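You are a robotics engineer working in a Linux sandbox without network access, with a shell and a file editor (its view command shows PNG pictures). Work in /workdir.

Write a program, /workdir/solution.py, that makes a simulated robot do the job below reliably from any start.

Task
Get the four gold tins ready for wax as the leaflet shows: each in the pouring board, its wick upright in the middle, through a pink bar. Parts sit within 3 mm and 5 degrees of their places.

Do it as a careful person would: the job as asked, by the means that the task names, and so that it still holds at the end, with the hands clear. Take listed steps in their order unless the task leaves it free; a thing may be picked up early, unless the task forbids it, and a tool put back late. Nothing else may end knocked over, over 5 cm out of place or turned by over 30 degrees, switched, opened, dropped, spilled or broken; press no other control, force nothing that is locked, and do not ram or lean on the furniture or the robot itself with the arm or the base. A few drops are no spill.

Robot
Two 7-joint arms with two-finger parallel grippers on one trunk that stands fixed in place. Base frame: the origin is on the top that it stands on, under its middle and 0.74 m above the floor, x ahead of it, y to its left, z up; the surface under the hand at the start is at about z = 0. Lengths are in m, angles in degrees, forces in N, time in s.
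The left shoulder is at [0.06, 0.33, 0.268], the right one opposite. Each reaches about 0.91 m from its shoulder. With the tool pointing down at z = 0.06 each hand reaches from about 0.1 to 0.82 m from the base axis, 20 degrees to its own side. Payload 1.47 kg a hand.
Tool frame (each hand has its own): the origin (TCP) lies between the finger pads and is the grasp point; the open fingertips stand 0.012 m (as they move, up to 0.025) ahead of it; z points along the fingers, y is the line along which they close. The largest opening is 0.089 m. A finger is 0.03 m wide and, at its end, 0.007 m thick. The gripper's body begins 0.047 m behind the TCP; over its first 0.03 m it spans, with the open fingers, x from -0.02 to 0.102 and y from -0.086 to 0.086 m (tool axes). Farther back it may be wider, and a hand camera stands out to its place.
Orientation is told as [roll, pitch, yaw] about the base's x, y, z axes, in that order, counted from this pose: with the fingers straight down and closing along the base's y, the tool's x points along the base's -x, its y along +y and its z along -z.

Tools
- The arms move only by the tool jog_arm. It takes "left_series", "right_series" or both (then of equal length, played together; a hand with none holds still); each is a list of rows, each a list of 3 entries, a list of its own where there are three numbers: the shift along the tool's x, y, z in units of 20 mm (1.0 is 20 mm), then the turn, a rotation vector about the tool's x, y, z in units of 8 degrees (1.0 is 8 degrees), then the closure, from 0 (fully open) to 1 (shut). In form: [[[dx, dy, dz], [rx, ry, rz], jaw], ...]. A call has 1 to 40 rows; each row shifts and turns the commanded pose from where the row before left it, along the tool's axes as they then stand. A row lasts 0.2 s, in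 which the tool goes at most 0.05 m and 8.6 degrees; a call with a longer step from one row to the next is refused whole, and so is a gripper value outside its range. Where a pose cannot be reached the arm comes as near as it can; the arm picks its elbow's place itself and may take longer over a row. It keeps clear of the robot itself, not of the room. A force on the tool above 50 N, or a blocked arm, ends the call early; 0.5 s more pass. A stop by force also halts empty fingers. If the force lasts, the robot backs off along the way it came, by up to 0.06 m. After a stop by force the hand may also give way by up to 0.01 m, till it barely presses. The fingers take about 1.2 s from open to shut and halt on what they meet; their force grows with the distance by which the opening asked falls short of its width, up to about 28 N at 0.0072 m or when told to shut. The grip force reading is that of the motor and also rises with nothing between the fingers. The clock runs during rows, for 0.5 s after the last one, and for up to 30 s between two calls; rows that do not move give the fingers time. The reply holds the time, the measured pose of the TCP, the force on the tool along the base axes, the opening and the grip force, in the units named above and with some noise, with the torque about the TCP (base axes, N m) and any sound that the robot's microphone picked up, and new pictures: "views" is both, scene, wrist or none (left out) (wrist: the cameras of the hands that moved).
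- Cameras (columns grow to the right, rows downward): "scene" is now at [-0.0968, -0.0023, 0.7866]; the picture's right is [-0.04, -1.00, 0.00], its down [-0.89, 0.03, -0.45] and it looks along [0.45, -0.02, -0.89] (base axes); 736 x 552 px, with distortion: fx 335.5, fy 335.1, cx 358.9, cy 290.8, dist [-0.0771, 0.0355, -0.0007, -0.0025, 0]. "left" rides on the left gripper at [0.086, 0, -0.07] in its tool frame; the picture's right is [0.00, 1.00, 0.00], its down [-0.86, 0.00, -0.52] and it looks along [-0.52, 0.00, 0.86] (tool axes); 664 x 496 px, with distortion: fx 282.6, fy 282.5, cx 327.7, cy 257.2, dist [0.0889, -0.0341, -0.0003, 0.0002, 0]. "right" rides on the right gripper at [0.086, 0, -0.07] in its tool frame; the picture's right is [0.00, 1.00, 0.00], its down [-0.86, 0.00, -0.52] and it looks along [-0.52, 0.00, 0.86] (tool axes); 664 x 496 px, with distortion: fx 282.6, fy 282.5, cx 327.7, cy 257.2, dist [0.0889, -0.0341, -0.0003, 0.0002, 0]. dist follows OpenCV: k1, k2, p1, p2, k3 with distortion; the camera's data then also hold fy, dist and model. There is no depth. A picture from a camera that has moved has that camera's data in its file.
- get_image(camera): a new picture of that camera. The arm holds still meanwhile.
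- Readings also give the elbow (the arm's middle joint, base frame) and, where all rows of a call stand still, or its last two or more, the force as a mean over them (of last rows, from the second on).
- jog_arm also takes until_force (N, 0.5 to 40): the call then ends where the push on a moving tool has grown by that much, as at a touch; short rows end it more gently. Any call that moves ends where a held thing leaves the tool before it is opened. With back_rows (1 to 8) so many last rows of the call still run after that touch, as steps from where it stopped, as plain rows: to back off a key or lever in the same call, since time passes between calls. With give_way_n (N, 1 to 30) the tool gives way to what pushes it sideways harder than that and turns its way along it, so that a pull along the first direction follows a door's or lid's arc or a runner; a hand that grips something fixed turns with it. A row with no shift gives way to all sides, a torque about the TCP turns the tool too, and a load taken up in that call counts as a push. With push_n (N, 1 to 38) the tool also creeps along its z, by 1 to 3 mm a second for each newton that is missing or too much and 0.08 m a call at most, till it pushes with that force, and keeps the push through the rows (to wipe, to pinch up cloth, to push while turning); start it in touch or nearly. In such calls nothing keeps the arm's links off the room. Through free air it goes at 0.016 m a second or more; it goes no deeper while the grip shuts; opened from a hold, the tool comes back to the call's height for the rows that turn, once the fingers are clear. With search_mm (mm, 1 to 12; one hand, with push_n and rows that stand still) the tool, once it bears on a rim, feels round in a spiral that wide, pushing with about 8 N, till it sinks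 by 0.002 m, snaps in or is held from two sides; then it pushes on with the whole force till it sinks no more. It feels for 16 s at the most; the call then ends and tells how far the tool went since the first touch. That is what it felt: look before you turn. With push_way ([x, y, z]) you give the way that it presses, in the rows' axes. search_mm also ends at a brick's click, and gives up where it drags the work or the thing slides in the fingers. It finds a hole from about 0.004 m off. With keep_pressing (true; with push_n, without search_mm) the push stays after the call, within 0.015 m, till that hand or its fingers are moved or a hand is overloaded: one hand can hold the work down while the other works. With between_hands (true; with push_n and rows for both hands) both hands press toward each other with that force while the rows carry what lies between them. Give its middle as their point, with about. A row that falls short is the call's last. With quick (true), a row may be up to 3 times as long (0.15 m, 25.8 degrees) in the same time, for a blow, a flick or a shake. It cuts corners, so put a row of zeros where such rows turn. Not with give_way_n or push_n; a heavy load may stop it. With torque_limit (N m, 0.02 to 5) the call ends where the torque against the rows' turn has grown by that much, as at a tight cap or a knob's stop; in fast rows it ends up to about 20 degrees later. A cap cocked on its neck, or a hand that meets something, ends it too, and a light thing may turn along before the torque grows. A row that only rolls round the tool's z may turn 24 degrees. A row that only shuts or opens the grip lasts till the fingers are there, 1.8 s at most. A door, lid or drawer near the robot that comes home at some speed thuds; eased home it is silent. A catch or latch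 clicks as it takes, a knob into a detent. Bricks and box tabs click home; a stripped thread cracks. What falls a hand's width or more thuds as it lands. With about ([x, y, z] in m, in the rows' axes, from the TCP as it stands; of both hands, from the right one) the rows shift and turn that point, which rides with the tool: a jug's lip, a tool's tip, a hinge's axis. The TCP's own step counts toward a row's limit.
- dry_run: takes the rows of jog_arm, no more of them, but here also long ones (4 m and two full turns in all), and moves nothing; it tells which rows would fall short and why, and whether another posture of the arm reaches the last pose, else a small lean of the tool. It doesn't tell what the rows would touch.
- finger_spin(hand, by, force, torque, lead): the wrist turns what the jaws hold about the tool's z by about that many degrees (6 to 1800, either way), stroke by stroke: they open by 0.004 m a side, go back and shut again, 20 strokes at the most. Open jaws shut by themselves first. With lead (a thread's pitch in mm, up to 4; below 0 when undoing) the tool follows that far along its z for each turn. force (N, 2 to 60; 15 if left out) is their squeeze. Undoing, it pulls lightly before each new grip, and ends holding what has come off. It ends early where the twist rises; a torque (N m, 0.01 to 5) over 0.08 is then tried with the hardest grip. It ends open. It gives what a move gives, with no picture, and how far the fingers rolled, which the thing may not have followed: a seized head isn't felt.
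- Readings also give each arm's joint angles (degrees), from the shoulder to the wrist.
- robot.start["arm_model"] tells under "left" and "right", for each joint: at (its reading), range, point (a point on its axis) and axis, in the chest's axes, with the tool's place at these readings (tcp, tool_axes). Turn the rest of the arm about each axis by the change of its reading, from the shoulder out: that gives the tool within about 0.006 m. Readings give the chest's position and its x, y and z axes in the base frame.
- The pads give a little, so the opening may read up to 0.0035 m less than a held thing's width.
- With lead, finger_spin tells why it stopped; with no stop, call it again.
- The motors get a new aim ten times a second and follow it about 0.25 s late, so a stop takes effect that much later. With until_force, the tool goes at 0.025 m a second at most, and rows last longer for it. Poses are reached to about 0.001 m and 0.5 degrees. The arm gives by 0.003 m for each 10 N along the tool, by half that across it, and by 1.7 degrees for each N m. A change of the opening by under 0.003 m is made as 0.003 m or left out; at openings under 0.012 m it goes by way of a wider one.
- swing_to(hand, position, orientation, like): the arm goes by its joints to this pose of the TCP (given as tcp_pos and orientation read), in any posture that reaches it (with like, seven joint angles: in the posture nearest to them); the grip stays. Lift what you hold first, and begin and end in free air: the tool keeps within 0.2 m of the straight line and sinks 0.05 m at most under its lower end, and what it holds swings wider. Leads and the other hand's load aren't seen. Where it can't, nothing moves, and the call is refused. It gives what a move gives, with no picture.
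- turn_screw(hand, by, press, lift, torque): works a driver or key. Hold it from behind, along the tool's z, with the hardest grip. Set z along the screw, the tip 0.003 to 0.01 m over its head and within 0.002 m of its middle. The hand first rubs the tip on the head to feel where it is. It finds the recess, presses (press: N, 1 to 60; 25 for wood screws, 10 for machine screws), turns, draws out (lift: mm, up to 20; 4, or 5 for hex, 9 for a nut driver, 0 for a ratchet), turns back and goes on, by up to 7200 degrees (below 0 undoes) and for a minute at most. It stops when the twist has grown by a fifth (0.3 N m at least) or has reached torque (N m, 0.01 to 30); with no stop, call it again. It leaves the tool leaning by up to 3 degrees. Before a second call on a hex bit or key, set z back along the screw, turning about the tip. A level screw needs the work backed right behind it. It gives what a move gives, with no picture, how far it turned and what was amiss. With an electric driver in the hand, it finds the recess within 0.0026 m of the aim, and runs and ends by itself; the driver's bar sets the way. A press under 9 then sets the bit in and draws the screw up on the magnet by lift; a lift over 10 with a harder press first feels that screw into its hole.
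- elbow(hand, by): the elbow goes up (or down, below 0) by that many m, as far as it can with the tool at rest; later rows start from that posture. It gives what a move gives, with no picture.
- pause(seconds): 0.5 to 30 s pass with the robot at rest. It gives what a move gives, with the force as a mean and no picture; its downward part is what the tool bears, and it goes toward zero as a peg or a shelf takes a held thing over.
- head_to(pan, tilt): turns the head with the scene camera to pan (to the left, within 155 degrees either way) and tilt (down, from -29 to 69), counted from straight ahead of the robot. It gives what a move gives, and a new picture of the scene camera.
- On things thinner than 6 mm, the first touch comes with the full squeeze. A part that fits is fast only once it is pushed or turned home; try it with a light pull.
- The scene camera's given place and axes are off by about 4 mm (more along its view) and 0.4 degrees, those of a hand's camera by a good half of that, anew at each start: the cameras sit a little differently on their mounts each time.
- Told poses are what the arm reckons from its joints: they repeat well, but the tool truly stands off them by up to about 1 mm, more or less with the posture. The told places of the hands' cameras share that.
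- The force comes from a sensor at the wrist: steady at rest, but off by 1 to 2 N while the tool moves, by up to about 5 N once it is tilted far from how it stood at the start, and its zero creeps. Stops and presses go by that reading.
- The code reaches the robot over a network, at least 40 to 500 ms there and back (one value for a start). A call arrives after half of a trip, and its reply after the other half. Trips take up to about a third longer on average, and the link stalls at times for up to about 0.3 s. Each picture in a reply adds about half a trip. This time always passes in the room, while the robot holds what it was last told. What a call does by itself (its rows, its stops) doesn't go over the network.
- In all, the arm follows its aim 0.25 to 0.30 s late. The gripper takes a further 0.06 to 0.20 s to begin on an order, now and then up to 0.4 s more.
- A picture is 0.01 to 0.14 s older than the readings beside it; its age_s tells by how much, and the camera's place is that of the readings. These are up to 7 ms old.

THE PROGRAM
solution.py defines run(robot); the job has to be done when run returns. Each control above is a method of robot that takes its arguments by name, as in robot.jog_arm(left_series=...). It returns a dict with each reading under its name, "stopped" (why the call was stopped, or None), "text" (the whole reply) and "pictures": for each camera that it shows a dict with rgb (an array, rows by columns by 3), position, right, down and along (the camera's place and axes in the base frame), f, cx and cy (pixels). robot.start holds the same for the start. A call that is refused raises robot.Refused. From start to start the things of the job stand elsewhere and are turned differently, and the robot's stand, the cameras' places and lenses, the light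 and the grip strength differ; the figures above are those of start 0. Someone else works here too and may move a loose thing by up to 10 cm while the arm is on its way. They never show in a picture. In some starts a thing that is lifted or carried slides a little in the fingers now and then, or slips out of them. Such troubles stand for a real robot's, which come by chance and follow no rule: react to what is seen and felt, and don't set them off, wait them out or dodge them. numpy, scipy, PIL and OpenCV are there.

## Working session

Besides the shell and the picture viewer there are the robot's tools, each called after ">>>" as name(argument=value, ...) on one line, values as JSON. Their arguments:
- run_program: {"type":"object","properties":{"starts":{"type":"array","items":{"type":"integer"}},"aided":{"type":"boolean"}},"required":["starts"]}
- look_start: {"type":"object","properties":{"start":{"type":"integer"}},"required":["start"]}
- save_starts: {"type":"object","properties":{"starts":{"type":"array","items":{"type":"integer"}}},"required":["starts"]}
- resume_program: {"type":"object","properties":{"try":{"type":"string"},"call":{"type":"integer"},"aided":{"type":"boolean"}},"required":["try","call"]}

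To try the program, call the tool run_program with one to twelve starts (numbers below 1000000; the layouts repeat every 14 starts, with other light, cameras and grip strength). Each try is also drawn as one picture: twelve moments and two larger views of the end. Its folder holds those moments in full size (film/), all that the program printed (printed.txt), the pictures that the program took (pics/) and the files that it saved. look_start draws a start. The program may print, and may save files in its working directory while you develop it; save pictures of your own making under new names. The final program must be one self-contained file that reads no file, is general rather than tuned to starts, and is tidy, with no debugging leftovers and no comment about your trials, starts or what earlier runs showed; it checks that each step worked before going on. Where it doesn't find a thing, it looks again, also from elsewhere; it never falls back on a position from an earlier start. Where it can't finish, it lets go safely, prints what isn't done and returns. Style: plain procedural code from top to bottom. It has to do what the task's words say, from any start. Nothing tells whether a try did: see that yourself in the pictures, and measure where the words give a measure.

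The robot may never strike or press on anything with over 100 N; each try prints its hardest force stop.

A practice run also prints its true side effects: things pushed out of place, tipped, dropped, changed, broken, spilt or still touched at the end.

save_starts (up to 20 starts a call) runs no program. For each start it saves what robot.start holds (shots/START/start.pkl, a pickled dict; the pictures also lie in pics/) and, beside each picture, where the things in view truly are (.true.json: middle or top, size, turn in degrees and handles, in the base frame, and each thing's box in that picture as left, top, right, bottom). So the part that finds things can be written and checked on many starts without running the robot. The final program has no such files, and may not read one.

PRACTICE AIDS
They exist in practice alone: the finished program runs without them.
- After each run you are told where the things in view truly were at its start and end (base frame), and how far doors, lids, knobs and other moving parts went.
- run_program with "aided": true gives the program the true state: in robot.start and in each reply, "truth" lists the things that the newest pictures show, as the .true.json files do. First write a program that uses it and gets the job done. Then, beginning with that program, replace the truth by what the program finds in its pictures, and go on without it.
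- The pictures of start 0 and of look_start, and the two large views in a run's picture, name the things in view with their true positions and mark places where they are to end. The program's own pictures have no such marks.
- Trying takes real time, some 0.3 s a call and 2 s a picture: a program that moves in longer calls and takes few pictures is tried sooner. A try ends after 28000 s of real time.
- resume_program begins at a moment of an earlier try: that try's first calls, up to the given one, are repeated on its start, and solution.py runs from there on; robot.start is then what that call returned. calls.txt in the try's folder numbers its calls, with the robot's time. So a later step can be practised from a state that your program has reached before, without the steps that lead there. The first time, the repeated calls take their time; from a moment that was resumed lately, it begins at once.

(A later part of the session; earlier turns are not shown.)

```bash
cd /workdir; cat dev/p3_plan.py; cat dev/e3.py; cat dev/lib.py; cat /tmp/m.py
```

```text
# ---------------------------------------------------------------- the parts, each in its own frame (origin under its middle)

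TIN_RADIUS, TIN_HEIGHT = 0.028, 0.042
WICK_HEIGHT, TAB_RADIUS, STEM_RADIUS = 0.073, 0.010, 0.0015
BAR_HALF, BAR_SIDE, BOSS_RADIUS, BAR_HEIGHT, FOOT_HEIGHT = 0.036, 0.007, 0.0085, 0.016, 0.006
BOARD_HALF, BOARD_TOP, POCKET_RADIUS, POCKET_FLOOR = 0.095, 0.022, 0.029, 0.012
POCKETS = np.array([[0.048, 0.048], [0.048, -0.048], [-0.048, 0.048], [-0.048, -0.048]])
MAT_TOP = 0.006
SEATED_Z = {"tin": POCKET_FLOOR, "wick": POCKET_FLOOR + 0.004, "bar": POCKET_FLOOR + TIN_HEIGHT - FOOT_HEIGHT}

CLOUD = {
    "tin": np.vstack([ring(TIN_RADIUS, z, 24) for z in (0.002, 0.015, 0.029, TIN_HEIGHT)]),
    "wick": np.vstack([ring(TAB_RADIUS, 0.0005, 8), lattice([0], [0], np.linspace(0.005, WICK_HEIGHT, 14))]),
    "bar": lattice(np.linspace(-BAR_HALF, BAR_HALF, 11), [-BAR_SIDE, BAR_SIDE], [0, BAR_HEIGHT]),
    "board": lattice(np.linspace(-BOARD_HALF, BOARD_HALF, 20), np.linspace(-BOARD_HALF, BOARD_HALF, 20), [BOARD_TOP]),
}


def fingertip(width):
    """How far the fingertips stand ahead of the TCP at this opening."""
    return 0.012 + np.sqrt(0.055 ** 2 - (0.0355 - (OPEN - width) / 2) ** 2) - 0.042


def hand_boxes(narrow, wide):
    """Boxes (tool frame, one side of y) round the hand as it opens from narrow to wide."""
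    tip = fingertip(narrow)
    return np.array([
        [[-0.015, narrow / 2, tip - 0.050], [0.015, wide / 2 + 0.009, tip]],
        [[-0.020, narrow / 2, -0.080], [0.020, wide / 2 + 0.028, tip - 0.042]],
        [[-0.020, narrow / 2, -0.090], [0.020, 0.060 + 0.3 * wide, tip - 0.056]],
        [[-0.022, 0.0, -0.090], [0.022, 0.052, -0.047]],
        [[-0.040, 0.0, -0.160], [0.040, 0.052, -0.085]],
        [[-0.048, 0.0, -0.300], [0.048, 0.048, -0.160]],
        [[0.069, 0.0, -0.090], [0.103, 0.014, -0.052]],
        [[0.030, 0.0, -0.140], [0.090, 0.006, -0.075]]])


def box_corners(boxes):
    corners = np.vstack([lattice(box[:, 0], [-box[1, 1], box[1, 1]], box[:, 2]) for box in boxes])
    return corners


def cloud_gap(pose, boxes, cloud):
    """The least distance between the hand at this pose and a cloud of points."""
    local = (cloud - pose[:3, 3]) @ pose[:3, :3]
    local = local[np.abs(local[:, 1]) < 0.11]
    if not len(local):
        return 0.05
    local[:, 1] = np.abs(local[:, 1])
    outside = np.maximum(np.maximum(boxes[:, None, 0] - local, local - boxes[:, None, 1]), 0)
    return min(0.05, float(np.sqrt((outside ** 2).sum(-1).min())))


def room_gap(points):
    """The least distance of these points in front of the leaflet and the shelves beside it."""
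    local = place(np.linalg.inv(state["leaflet"]), points)
    sheet = (0.51 * local[:, 2] - local[:, 0]) * 0.89
    sheet = np.maximum(sheet, np.maximum(np.abs(local[:, 1]) - 0.215, local[:, 2] - 0.27))
    back = state["leaflet"][0, 3]
    shelves = np.maximum(back + 0.055 - points[:, 0], points[:, 2] - 0.12)
    return float(min(sheet.min(), shelves.min(), (back + 0.17 - points[:, 0]).min()))


def body_gap(points):
    """About how far these points are from the arms' bases and the head's post."""
    gaps = [np.hypot(points[:, 0] - 0.03, points[:, 1]).min() - 0.06]
    for shoulder in SHOULDER.values():
        radius = np.interp(points[:, 2], [0.12, 0.22], [0.065, 0.105])
        gaps.append((np.hypot(*(points[:, :2] - shoulder[:2]).T) - radius).min())
    return float(min(gaps))


def pose_cost(hand, pose, boxes, cloud, floor):
    """How awkward this tool pose is; infinite where the arm can't take it or the hand would touch something."""
    reach, twist = wrist_reach(hand, pose), tool_angles(hand, pose)[2]
    if not (0.145 < reach < 0.67 and 18 < twist < 342):
        return np.inf
    corners = place(pose, box_corners(boxes))
    room, body, low = room_gap(corners), body_gap(corners), corners[8:, 2].min() - floor
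    if room < 0.008 or body < 0 or low < 0.004 or corners[:8, 2].min() < floor + 0.0009:
        return np.inf
    gap = cloud_gap(pose, boxes, cloud)
    if gap < 0.001:
        return np.inf
    return ((tilt_of(-pose[:3, 2]) / 15) ** 2 + 4 * max(0, 1 - gap / 0.010) ** 2 * 3 + max(0, 1 - gap / 0.03)
            + 4 * max(0, 1 - room / 0.04) ** 2 + 8 * max(0, 1 - body / 0.04) ** 2 + 2 * max(0, 1 - low / 0.02)
            + (max(0, 0.185 - reach) / 0.018) ** 2 + (max(0, abs(twist - 180) - 125) / 25) ** 2)


def pinches(kind, pose):
    """Ways to pinch a part: closing axis, width, opening, aim point, reach past that point, and where the pads bear."""
    if kind == "bar":
        face = np.linspace(-BAR_SIDE, BAR_SIDE, 5), np.linspace(0.001, BAR_HEIGHT - 0.001, 5)
        middle = np.array([0, 0, BAR_HEIGHT / 2])
        ways = [(np.array([s, 0.0, 0.0]), 2 * BAR_HALF, OPEN, middle, 0.004, lattice([0], *face)) for s in (1, -1)]
        boss = lattice([0], [0], np.linspace(FOOT_HEIGHT, BAR_HEIGHT, 10))
        return ways + [(np.array([0.0, s, 0.0]), 2 * BOSS_RADIUS, 0.034, middle, 0.001, boss) for s in (1, -1)]
    standing = abs(pose[2, 2]) > 0.7
    axes = ring(1, 0, 24) if standing else unit(np.cross([[0, 0, 1], [0, 0, -1]], pose[2, :3]))
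    if kind == "tin":
        z = 0.021 if not standing else 0.033 if pose[2, 2] > 0 else 0.009
        bearing = lattice([0], [0], np.linspace(z - 0.009, z + 0.009, 10))
        return [(axis, 2 * TIN_RADIUS, 0.078, np.array([0, 0, z]), 0.014, bearing) for axis in axes]
    z = 0.062 if standing else 0.034
    bearing = lattice([0], [0], np.linspace(z - 0.011, z + 0.011, 10))
    return [(axis, 2 * STEM_RADIUS, 0.022, np.array([0, 0, z]), 0.011, bearing) for axis in axes]


def grips(kind, pose, floor, leans):
    """Tool poses round a part that lies at this pose, each with its width, opening and share of pad contact."""
    found = []
    for axis, width, wide, point, past, bearing in pinches(kind, pose):
        closing = pose[:3, :3] @ axis
        if abs(closing[2]) > 0.35:
            continue
        straight = unit(closing * closing[2] - UP)
        tip = fingertip(width)
        for lean in leans:
            along = turn(closing * np.radians(lean)) @ straight
            tool = frame(place(pose, point) + along * (past - tip), np.c_[np.cross(closing, along), closing, along])
            lowest = place(tool, lattice([-0.015, 0.015], [-wide / 2 - 0.007, wide / 2 + 0.007], [tip]))[:, 2].min()
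            tool[2, 3] += max(0, floor + 0.0015 - lowest)
            pads = place(np.linalg.inv(tool) @ pose, bearing)
            share = np.mean((np.abs(pads[:, 0]) < 0.015) & (pads[:, 2] < tip))
            if share >= 0.28:
                found.append({"tool": tool, "width": width, "wide": wide, "share": share})
    return found


def goals_like(kind, goal):
    """The poses that look the same as this goal."""
    return [goal @ frame(axes=spin(yaw)) for yaw in ((0, 180) if kind == "bar" else range(0, 360, 15))]


def release_opening(grip):
    return min(OPEN, grip["width"] + 0.012)


def best_release(hand, kind, grip, held, goals, cloud, floor):
    """The least awkward tool pose that brings the part, held like this, to one of the goals."""
    boxes = hand_boxes(grip["width"], release_opening(grip))
    tools = [goal @ np.linalg.inv(held) for goal in goals]
    costs = [pose_cost(hand, tool, boxes, cloud, floor) for tool in tools]
    best = int(np.argmin(costs))
    return costs[best], goals[best]


def way_to(hand, goal, start=None):
    """Poses from where the tool is to a goal in free air: up, across and down, keeping off the leaflet and the robot."""
    start = state["aim"][hand] if start is None else start
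    high = [shifted(pose, UP * max(0, TRAVEL_Z - pose[2, 3])) for pose in (start, goal)]
    corners = box_corners(hand_boxes(OPEN, OPEN))
    across = route(hand, *high)
    for pose in across[:-1]:
        for _ in range(40):
            points = place(pose, corners)
            if room_gap(points) < 0.02:
                pose[0, 3] -= 0.004
            elif wrist_reach(hand, pose) < 0.17 or body_gap(points) < 0.03:
                pose[:2, 3] += 0.004 * unit(pose[:2, 3] - SHOULDER[hand][:2])
            else:
                break
    poses = []
    for pose in [high[0]] + across + [goal]:
        before = poses[-1] if poses else start
        if not np.allclose(before, pose, atol=1e-4):
            poses += line(before, pose, 0.04)
    return poses


def travel(hand, goal):
    return follow(hand, way_to(hand, goal))

import pickle, time
NAMES={'gold tin':'tin','waxed wick':'wick','wick bar':'bar','pouring board':'board'}
def snap(cam,tag):
    r=state['robot'].get_image(camera=cam)
    state['n']=state.get('n',0)+1
    pickle.dump(dict(pic=r['pictures'][cam],cam=cam,truth=r.get('truth'),read={k:v for k,v in state['reply'].items() if k not in ('pictures','truth')}),open('%03d_%s_%s.pkl'%(state['n'],cam,tag),'wb'))
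    return r['truth']
def true_things(tr):
    out=[]
    for t in tr:
        if t['name'] in NAMES:
            k=NAMES[t['name']]
            R=spin(t['yaw'])
            if k=='bar' and t['tilt']>60: R=R@turn([np.radians(t['tilt']),0,0])
            out.append(dict(kind=k,pose=frame(np.array(t['centre'])-R@[0,0,t['size'][2]/2],R),tilt=t['tilt'],c=t['centre'],yaw=t['yaw']))
        if t['name']=='wick leaflet':
            state['leaflet']=frame([t['centre'][0]-0.0965,t['centre'][1],0],spin(t['yaw']+90))
    return out
def cloud_of(things,but=None):
    return np.vstack([place(t['pose'],CLOUD[t['kind']]) for t in things if t is not but])
def nearest(things,kind,pose):
    c=[t for t in things if t['kind']==kind]
    return min(c,key=lambda t:distance(t['pose'],pose)) if c else None
def rel(hand,t): 
    return np.round(place(np.linalg.inv(measured(hand)),t['c'])*1000).tolist(),t['tilt'],t['yaw']
def say(*a): print('%.0f'%state['reply']['clock'],*a)
def run(robot):
    state.update(robot=robot,reply=robot.start,jaw={h:0.0 for h in HANDS})
    state['aim']={h:measured(h) for h in HANDS}
    things=true_things(robot.start['truth'])
    board=nearest(things,'board',np.eye(4)); bx,by=board['pose'][:2,3]
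    PARK={'left':tool_at(0.25,0.70,0.30,150),'right':tool_at(0.25,-0.70,0.30,60)}
    say(travel('right',PARK['right']))
    for h in HANDS:
        for yaw,z,lean in ((90,0.15,0),(150,0.14,20),(270,0.18,0)):
            if h=='right' and yaw==30: yaw=330
            g=tool_at(bx,by,z,yaw,spin(yaw)@[0,np.radians(lean),0])
            g=shifted(g,spin(yaw)@[0.02,0,0])
            say(h,'cal',yaw,travel(h,g),state['reply'][h+'_joint angles']); snap(h,'cal')
        travel(h,PARK[h]); snap(h,'park')
    snap('scene','all')
    for kind,hand in (('tin','left'),('wick','right'),('bar','right')):
        todo=list(POCKETS[[1,0,3,2]]); tries=0
        while todo and tries<7:
            pk=todo[0]; tries+=1
            view=tool_at(0.30,0.22,0.27,80) if kind=='tin' else tool_at(0.32,-0.45,0.27,90)
            say('survey',travel(hand,view)); seen=true_things(snap(hand,'survey'))
            for t in seen:
                o=nearest(things,t['kind'],t['pose'])
                if o is None or distance(o['pose'],t['pose'])>0.003:
                    if t['kind']!='board' and sum(x['kind']==t['kind'] for x in things)<4: things.append(t)
                    else:
                        un=[x for x in things if x['kind']==t['kind'] and distance(nearest(seen,x['kind'],x['pose'])['pose'],x['pose'])>0.003]
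                        o=nearest([x for x in un if not x.get('done')] or un,t['kind'],t['pose'])
                        say('   CHANGED',t['kind'],o['c'],t['c'],t['tilt']); o.update(t)
            bp=board['pose']@frame(axes=spin(-90*round(board['yaw']/90)))
            goal=bp@frame([pk[0],pk[1],SEATED_Z[kind]],spin(90))
            free=[t for t in things if t['kind']==kind and not t.get('done') and t['tilt']<30]
            if not free: break
            t=min(free,key=lambda t:t['pose'][0,3])
            cloud=cloud_of(things,t); t0=time.time()
            near=cloud[np.hypot(*(cloud[:,:2]-t['pose'][:2,3]).T)<0.16]; near2=cloud[np.hypot(*(cloud[:,:2]-goal[:2,3]).T)<0.16]
            opts=[]
            for g in grips(kind,t['pose'],0.006,range(-60,61,10)):
                g['cost']=pose_cost(hand,g['tool'],hand_boxes(g['width'],g['wide']),near,0.006)+3*(1-g['share'])
                if np.isfinite(g['cost']): opts.append(g)
            opts.sort(key=lambda g:g['cost']); opts=opts[:20]
            for g in opts:
                c,g['goal']=best_release(hand,kind,g,np.linalg.inv(g['tool'])@t['pose'],goals_like(kind,goal),near2,BOARD_TOP); g['cost']+=c
            opts=sorted([g for g in opts if np.isfinite(g['cost'])],key=lambda g:g['cost'])
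            say(kind,t['c'],t['tilt'],'options',len(opts),round(time.time()-t0,1))
            for g in opts:
                hover=shifted(g['tool'],UP*0.06)
                ok=reachable(hand,way_to(hand,hover)+line(hover,g['tool']))
                le,be,tw=tool_angles(hand,g['tool'])
                say('  try',ok,'cost %.1f w %.3f lean %.0f twist %.0f reach %.3f body %.3f'%(g['cost'],g['width'],tilt_of(-g['tool'][:3,2]),tw,wrist_reach(hand,g['tool']),body_gap(place(g['tool'],box_corners(hand_boxes(g['width'],g['wide']))))))
                if ok: break
            else:
                say('  NO WAY'); t['done']=True; continue
            state['jaw'][hand]=1-g['wide']/OPEN
            say('  hover',travel(hand,hover),state['reply'][hand+'_joint angles'])
            n=nearest(true_things(snap(hand,'hover_'+kind)),kind,t['pose'])
            if n is None or distance(n['pose'],t['pose'])>0.003: say('  MOVED',n and n['c']); continue
            say('  down',slide(hand,g['tool']),state['reply'][hand+'_joint angles'])
            set_jaw(hand,0 if kind=='wick' else g['width']-0.008)
            n=nearest(true_things(snap(hand,'grip_'+kind)),kind,t['pose']); say('  grip',opening(hand),state['reply'][hand+'_grip_force'],n and rel(hand,n))
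            held=np.linalg.inv(g['tool'])@t['pose']
            put=g['goal']@np.linalg.inv(held); over=shifted(put,UP*(0.06 if kind!='bar' else 0.06))
            s=travel(hand,over)
            seen=true_things(snap(hand,'over_'+kind)); n=nearest(seen,kind,measured(hand)@held); say('  over',s,opening(hand),n and rel(hand,n),state['reply'][hand+'_joint angles'])
            if s:
                say('  LOST',state['reply']['text'].split('\n')[:3],[l for l in state['reply']['text'].split('\n') if 'sound' in l or 'hear' in l])
                set_jaw(hand,OPEN); snap(hand,'lost'); travel(hand,PARK[hand]); say([(x['kind'],x['c'],x['tilt']) for x in true_things(snap('scene','lost')) if x['kind']==kind]); continue
            nb=nearest(seen,'board',np.eye(4))
            if nb and distance(nb['pose'],board['pose'])>0.002: say('  BOARD MOVED',nb['c'],nb['yaw'])
            s=slide(hand,shifted(put,UP*0.02))
            s=slide(hand,shifted(put,-UP*(0.004 if kind!='wick' else 0.003)),0.005,until_force=3)
            n=None; say('  put',s and s[:60],np.round((measured(hand)-put)[:3,3]*1000,1),state['reply'][hand+'_wrist_force'],n and rel(hand,n))
            set_jaw(hand,release_opening(g))
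            slide(hand,over); state['jaw'][hand]=0.0
            n=nearest(true_things(snap(hand,'done_'+kind)),kind,g['goal']); say('  done',n and (n['c'],n['tilt'],n['yaw']),np.round(goal[:3,3],4))
            t.update(n or {}); t['done']=True; todo.pop(0)
        say(travel(hand,tool_at(bx+0.0,by+(-0.02 if hand=='right' else 0.02),0.22,100 if hand=='right' else 20))); snap(hand,'check_'+kind)
        if kind!='wick': travel(hand,PARK[hand])
    snap('scene','end')
import pickle,glob,sys,time
for _f in ('p1_motion','p0_parts','p2_vision','p2b_find'): exec(compile(open('/workdir/dev/%s.py'%_f).read(),_f,'exec'))
np.set_printoptions(precision=2,suppress=True,linewidth=200)
NAMES={'gold tin':'tin','waxed wick':'wick','wick bar':'bar','pouring board':'board'}
RUNS=sorted(glob.glob('/workdir/runs/00[56]*'))
def reset(): state['mount']={c:CAMERA_MOUNT for c in HANDS}
reset()
def load(f):
    d=pickle.load(open(f,'rb')); state['reply']=d['read']; v=view_of(d['cam'],d['pic']); v['truth']=d['truth']; v['file']=f; v['read']=d['read']
    v['pic']=d['pic']
    return v
def truths(v,kind): return [t for t in v['truth'] if NAMES.get(t['name'])==kind]
def tpose(t):
    R=spin(t['yaw'])
    if t['tilt']>60: R=R@turn([np.radians(t['tilt']),0,0])
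    return frame(np.array(t['centre'])-R@[0,0,t['size'][2]/2],R)
def overlay(v,items,zoom=3,box=None,reach=2,gamma=0.7):
    """items: (pose,shapes)"""
    E=[]
    for pose,shapes in items:
        for feature,solids in shapes:
            e=find_edges(v,pose,solids,feature,reach,v['hidden']); E.append((project(v,place(pose,e[:,:3])),e))
    allp=np.vstack([p for p,_ in E])
    if box is None: box=np.r_[allp.min(0)-12,allp.max(0)+12]
    x0,y0,x1,y1=np.clip(np.array(box).astype(int),0,[v['rgb'].shape[1],v['rgb'].shape[0]]*2)
    im=(255*(v['rgb'][y0:y1,x0:x1]/255)**gamma).astype(np.uint8)
    im=cv2.resize(im,None,fx=zoom,fy=zoom,interpolation=cv2.INTER_CUBIC)
    z=lambda p:tuple(((p-[x0,y0]+0.5)*zoom-0.5).round().astype(int).tolist())
    for p,e in E:
        for a,r in zip(p,e):
            cv2.circle(im,z(a),1,(0,255,255) if r[8] else (0,0,255),-1)
            if r[7]>0.3: cv2.circle(im,z(r[5:7]),1,(255,0,0),-1)
    return im
def sheet(ims,f='/tmp/a.png',W=1900,cell=None):
    if cell: ims=[cv2.resize(i,None,fx=cell/max(i.shape[:2]),fy=cell/max(i.shape[:2]),interpolation=cv2.INTER_AREA) for i in ims]
    rows=[[]];x=0
    for i in ims:
        if x+i.shape[1]>W and rows[-1]: rows.append([]);x=0
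        rows[-1].append(i);x+=i.shape[1]+4
    H=sum(max(i.shape[0] for i in r)+4 for r in rows); out=np.zeros((H,max(sum(i.shape[1]+4 for i in r) for r in rows),3),np.uint8); y=0
    for r in rows:
        x=0
        for i in r: out[y:y+i.shape[0],x:x+i.shape[1]]=i[::-1,::-1]; x+=i.shape[1]+4
        y+=max(i.shape[0] for i in r)+4
    cv2.imwrite(f,out[:,:,::-1])
MOUNTS=pickle.load(open('/workdir/dev/mounts.pkl','rb'))
def views(pat,runs=RUNS,limit=99):
    for r in runs:
        state['mount']={h:MOUNTS[r,h] for h in HANDS}
        for f in sorted(glob.glob(r+'/*'+pat+'*.pkl'))[:limit]: yield load(f)
def near_truth(v,kind,at=(0,0,0.05)):
    c=truths(v,kind)
    return min(c,key=lambda t:np.linalg.norm(t['centre']-place(v['tool'],at))) if c else None
def descend(cost,x,steps):
    c=cost(x)
    for step in steps:
        for i in range(len(x)):
            for s in (1,-1):
                while True:
                    y=x.copy(); y[i]+=s*step; c2=cost(y)
                    if c2<c-1e-5: x,c=y,c2
                    else: break
        print(step,round(c,4),x)
    return x
import json
def shot_truth(s):
    seen={}
    for f in glob.glob('/workdir/shots/%d/**/*.true.json'%s,recursive=True):
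        j=json.load(open(f))
        for t in (j['things'] if isinstance(j,dict) else j): seen[t['name']]=t
    return seen
def setup(r):
    T=shot_truth(int(r.split('start')[1])%14); lt=T['wick leaflet']; state['leaflet']=frame([*lt['centre'][:2],0],spin(lt['yaw']+90))@frame([-.0965,0,0])
    state['slabs']={}; S={'board':frame([*T['pouring board']['centre'][:2],0],spin(wrapped(T['pouring board']['yaw'],90)))}
    for h,name in (('left','tin mat'),('right','wick mat')): S[name]=find_slab(next(views(h+'_survey',[r])),name,1 if h=='left' else -1)
    state['slabs']=S
def crop(v,kind,pose,size=230):
    p=project(v,place(pose,np.vstack(SOLIDS[kind]))); c=(p.min(0)+p.max(0))/2; h=max(np.ptp(p,axis=0).max()/2+12,20)
    return overlay(v,[(pose,shapes_of(kind,pose,v))],zoom=size/(2*h),box=np.r_[c-h,c+h],gamma=.8)
exec(open('dev/lib.py').read())
ANY=len(sys.argv)>2
bad=[];good={k:[] for k in KINDS};tt=[]
for r in RUNS:
    setup(r)
    for pat in sys.argv[1].split(','):
      for v in list(views(pat,[r]))[::2]:
        t0=time.time(); known=[]
        for kind in ('tin','bar'): known+=find_coloured(v,kind,known,ANY)
        known+=find_wicks(v,known,ANY); tt.append(time.time()-t0)
        for kind in KINDS:
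            T=[t for t in truths(v,kind)]; used=set()
            for p in [p for p in known if p['kind']==kind]:
                m=middle_of(kind,p['pose']); d=[np.linalg.norm(m-t['centre']) for t in T]
                j=int(np.argmin(d)) if d else -1
                if j<0 or d[j]>0.008 or abs(tilt_of(p['pose'][:3,2])-T[j]['tilt'])>12:
                    print('FALSE',len(bad),v['file'][14:],kind,m.round(3),round(tilt_of(p['pose'][:3,2])),j>=0 and (round(d[j]*1000),T[j]['tilt']),p['matches'],round(p['range'],2),round(p.get('score',0),2),round(p['strain'],1)); bad.append(crop(v,kind,p['pose']))
                else: used.add(j); good[kind].append([d[j]*1000,abs(tilt_of(p['pose'][:3,2])-T[j]['tilt']),p['match'],p['matches'][0],p['matches'][-1],p.get('score',0)])
            for j,t in enumerate(T):
                if j not in used and not (kind=='wick' and t['centre'][2]>0.05):
                    f=fit_part(v,kind,tpose(t))
                    if f['seen']>0.8 and f['range']<0.40:
                        print('MISS ',len(bad),v['file'][14:],kind,t['centre'],t['tilt'],f['matches'],round(f['range'],2)); bad.append(crop(v,kind,tpose(t)))
for k in KINDS:
    if good[k]: g=np.array(good[k]); print(k,len(g),'med',np.median(g,0),'min',g.min(0),'p5',np.percentile(g,5,axis=0),'max',g.max(0))
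print(np.mean(tt),np.max(tt))
if bad: sheet(bad[:40])
```

View /workdir/start0/pics/000_scene.png

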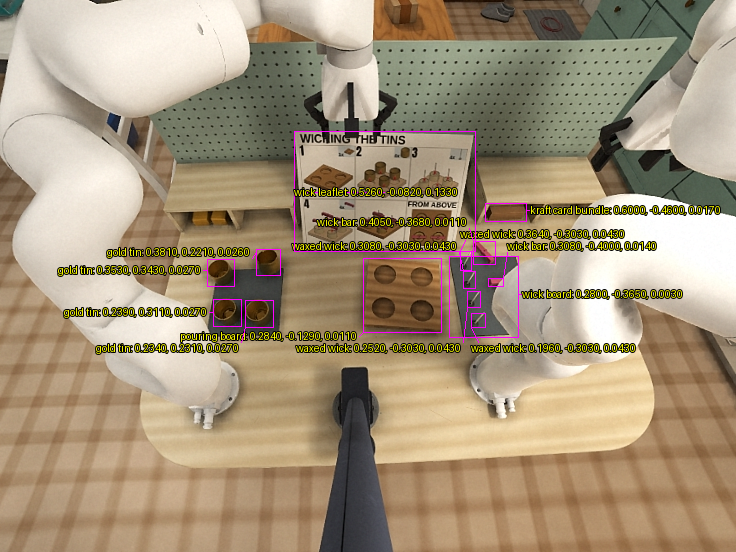

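```bash
cd /workdir; cat dev/psheet.py; ls runs/006_start1 | head -100 | tr '\n' ' '; python dev/psheet.py /tmp/a.png $(ls runs/006_start1/*right_survey*.pkl | head -1) $(ls runs/006_start7/*right_survey*.pkl | head -1) $(ls runs/006_start10/*right_survey*.pkl | head -1) $(ls runs/006_start1/*left_survey*.pkl | head -1) $(ls runs/006_start7/*check_wick*.pkl) $(ls runs/006_start7/*right_hover_wick*.pkl | head -1)
```

```text
import sys,pickle,numpy as np
from PIL import Image
out=sys.argv[1]; names=sys.argv[2:]
cols=2 if len(names)<=4 else 3
W=Image.new('RGB',(664*cols,496*((len(names)+cols-1)//cols)))
for j,n in enumerate(names):
    im=Image.fromarray(pickle.load(open(n,'rb'))['pic']['rgb'])
    if im.size==(664,496): im=im.rotate(180)
    im=Image.fromarray((255*(np.array(im)/255.)**0.8).astype(np.uint8))
    W.paste(im.resize((664,496)),((j%cols)*664,(j//cols)*496))
W.save(out)
001_left_cal.pkl 002_left_cal.pkl 003_left_cal.pkl 004_left_park.pkl 005_right_cal.pkl 006_right_cal.pkl 007_right_cal.pkl 008_right_park.pkl 009_scene_all.pkl 010_left_survey.pkl 011_left_hover_tin.pkl 012_left_grip_tin.pkl 013_left_over_tin.pkl 014_left_done_tin.pkl 015_left_survey.pkl 016_left_hover_tin.pkl 017_left_grip_tin.pkl 018_left_over_tin.pkl 019_left_done_tin.pkl 020_left_survey.pkl 021_left_hover_tin.pkl 022_left_grip_tin.pkl 023_left_over_tin.pkl 024_left_done_tin.pkl 025_left_survey.pkl 026_left_hover_tin.pkl 027_left_grip_tin.pkl 028_left_over_tin.pkl 029_left_done_tin.pkl 030_left_check_tin.pkl 031_right_survey.pkl 032_right_hover_wick.pkl 033_right_grip_wick.pkl 034_right_over_wick.pkl 035_right_done_wick.pkl 036_right_survey.pkl 037_right_hover_wick.pkl 038_right_grip_wick.pkl 039_right_over_wick.pkl 040_right_done_wick.pkl 041_right_survey.pkl 042_right_hover_wick.pkl 043_right_grip_wick.pkl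 044_right_over_wick.pkl 045_right_done_wick.pkl 046_right_survey.pkl 047_right_hover_wick.pkl 048_right_grip_wick.pkl 049_right_over_wick.pkl 050_right_lost.pkl 051_scene_lost.pkl 052_right_survey.pkl 053_right_hover_wick.pkl 054_right_grip_wick.pkl 055_right_over_wick.pkl 056_right_done_wick.pkl 057_right_check_wick.pkl 058_right_survey.pkl 059_right_hover_bar.pkl 060_right_grip_bar.pkl 061_right_over_bar.pkl 062_right_done_bar.pkl 063_right_survey.pkl 064_right_hover_bar.pkl 065_right_grip_bar.pkl 066_right_over_bar.pkl 067_right_done_bar.pkl 068_right_survey.pkl 069_right_hover_bar.pkl 070_right_grip_bar.pkl 071_right_over_bar.pkl 072_right_done_bar.pkl 073_right_survey.pkl 074_right_hover_bar.pkl 075_right_grip_bar.pkl 076_right_over_bar.pkl 077_right_done_bar.pkl 078_right_check_bar.pkl 079_scene_end.pkl calls.txt film film.png pics printed.txt solution.py 
```

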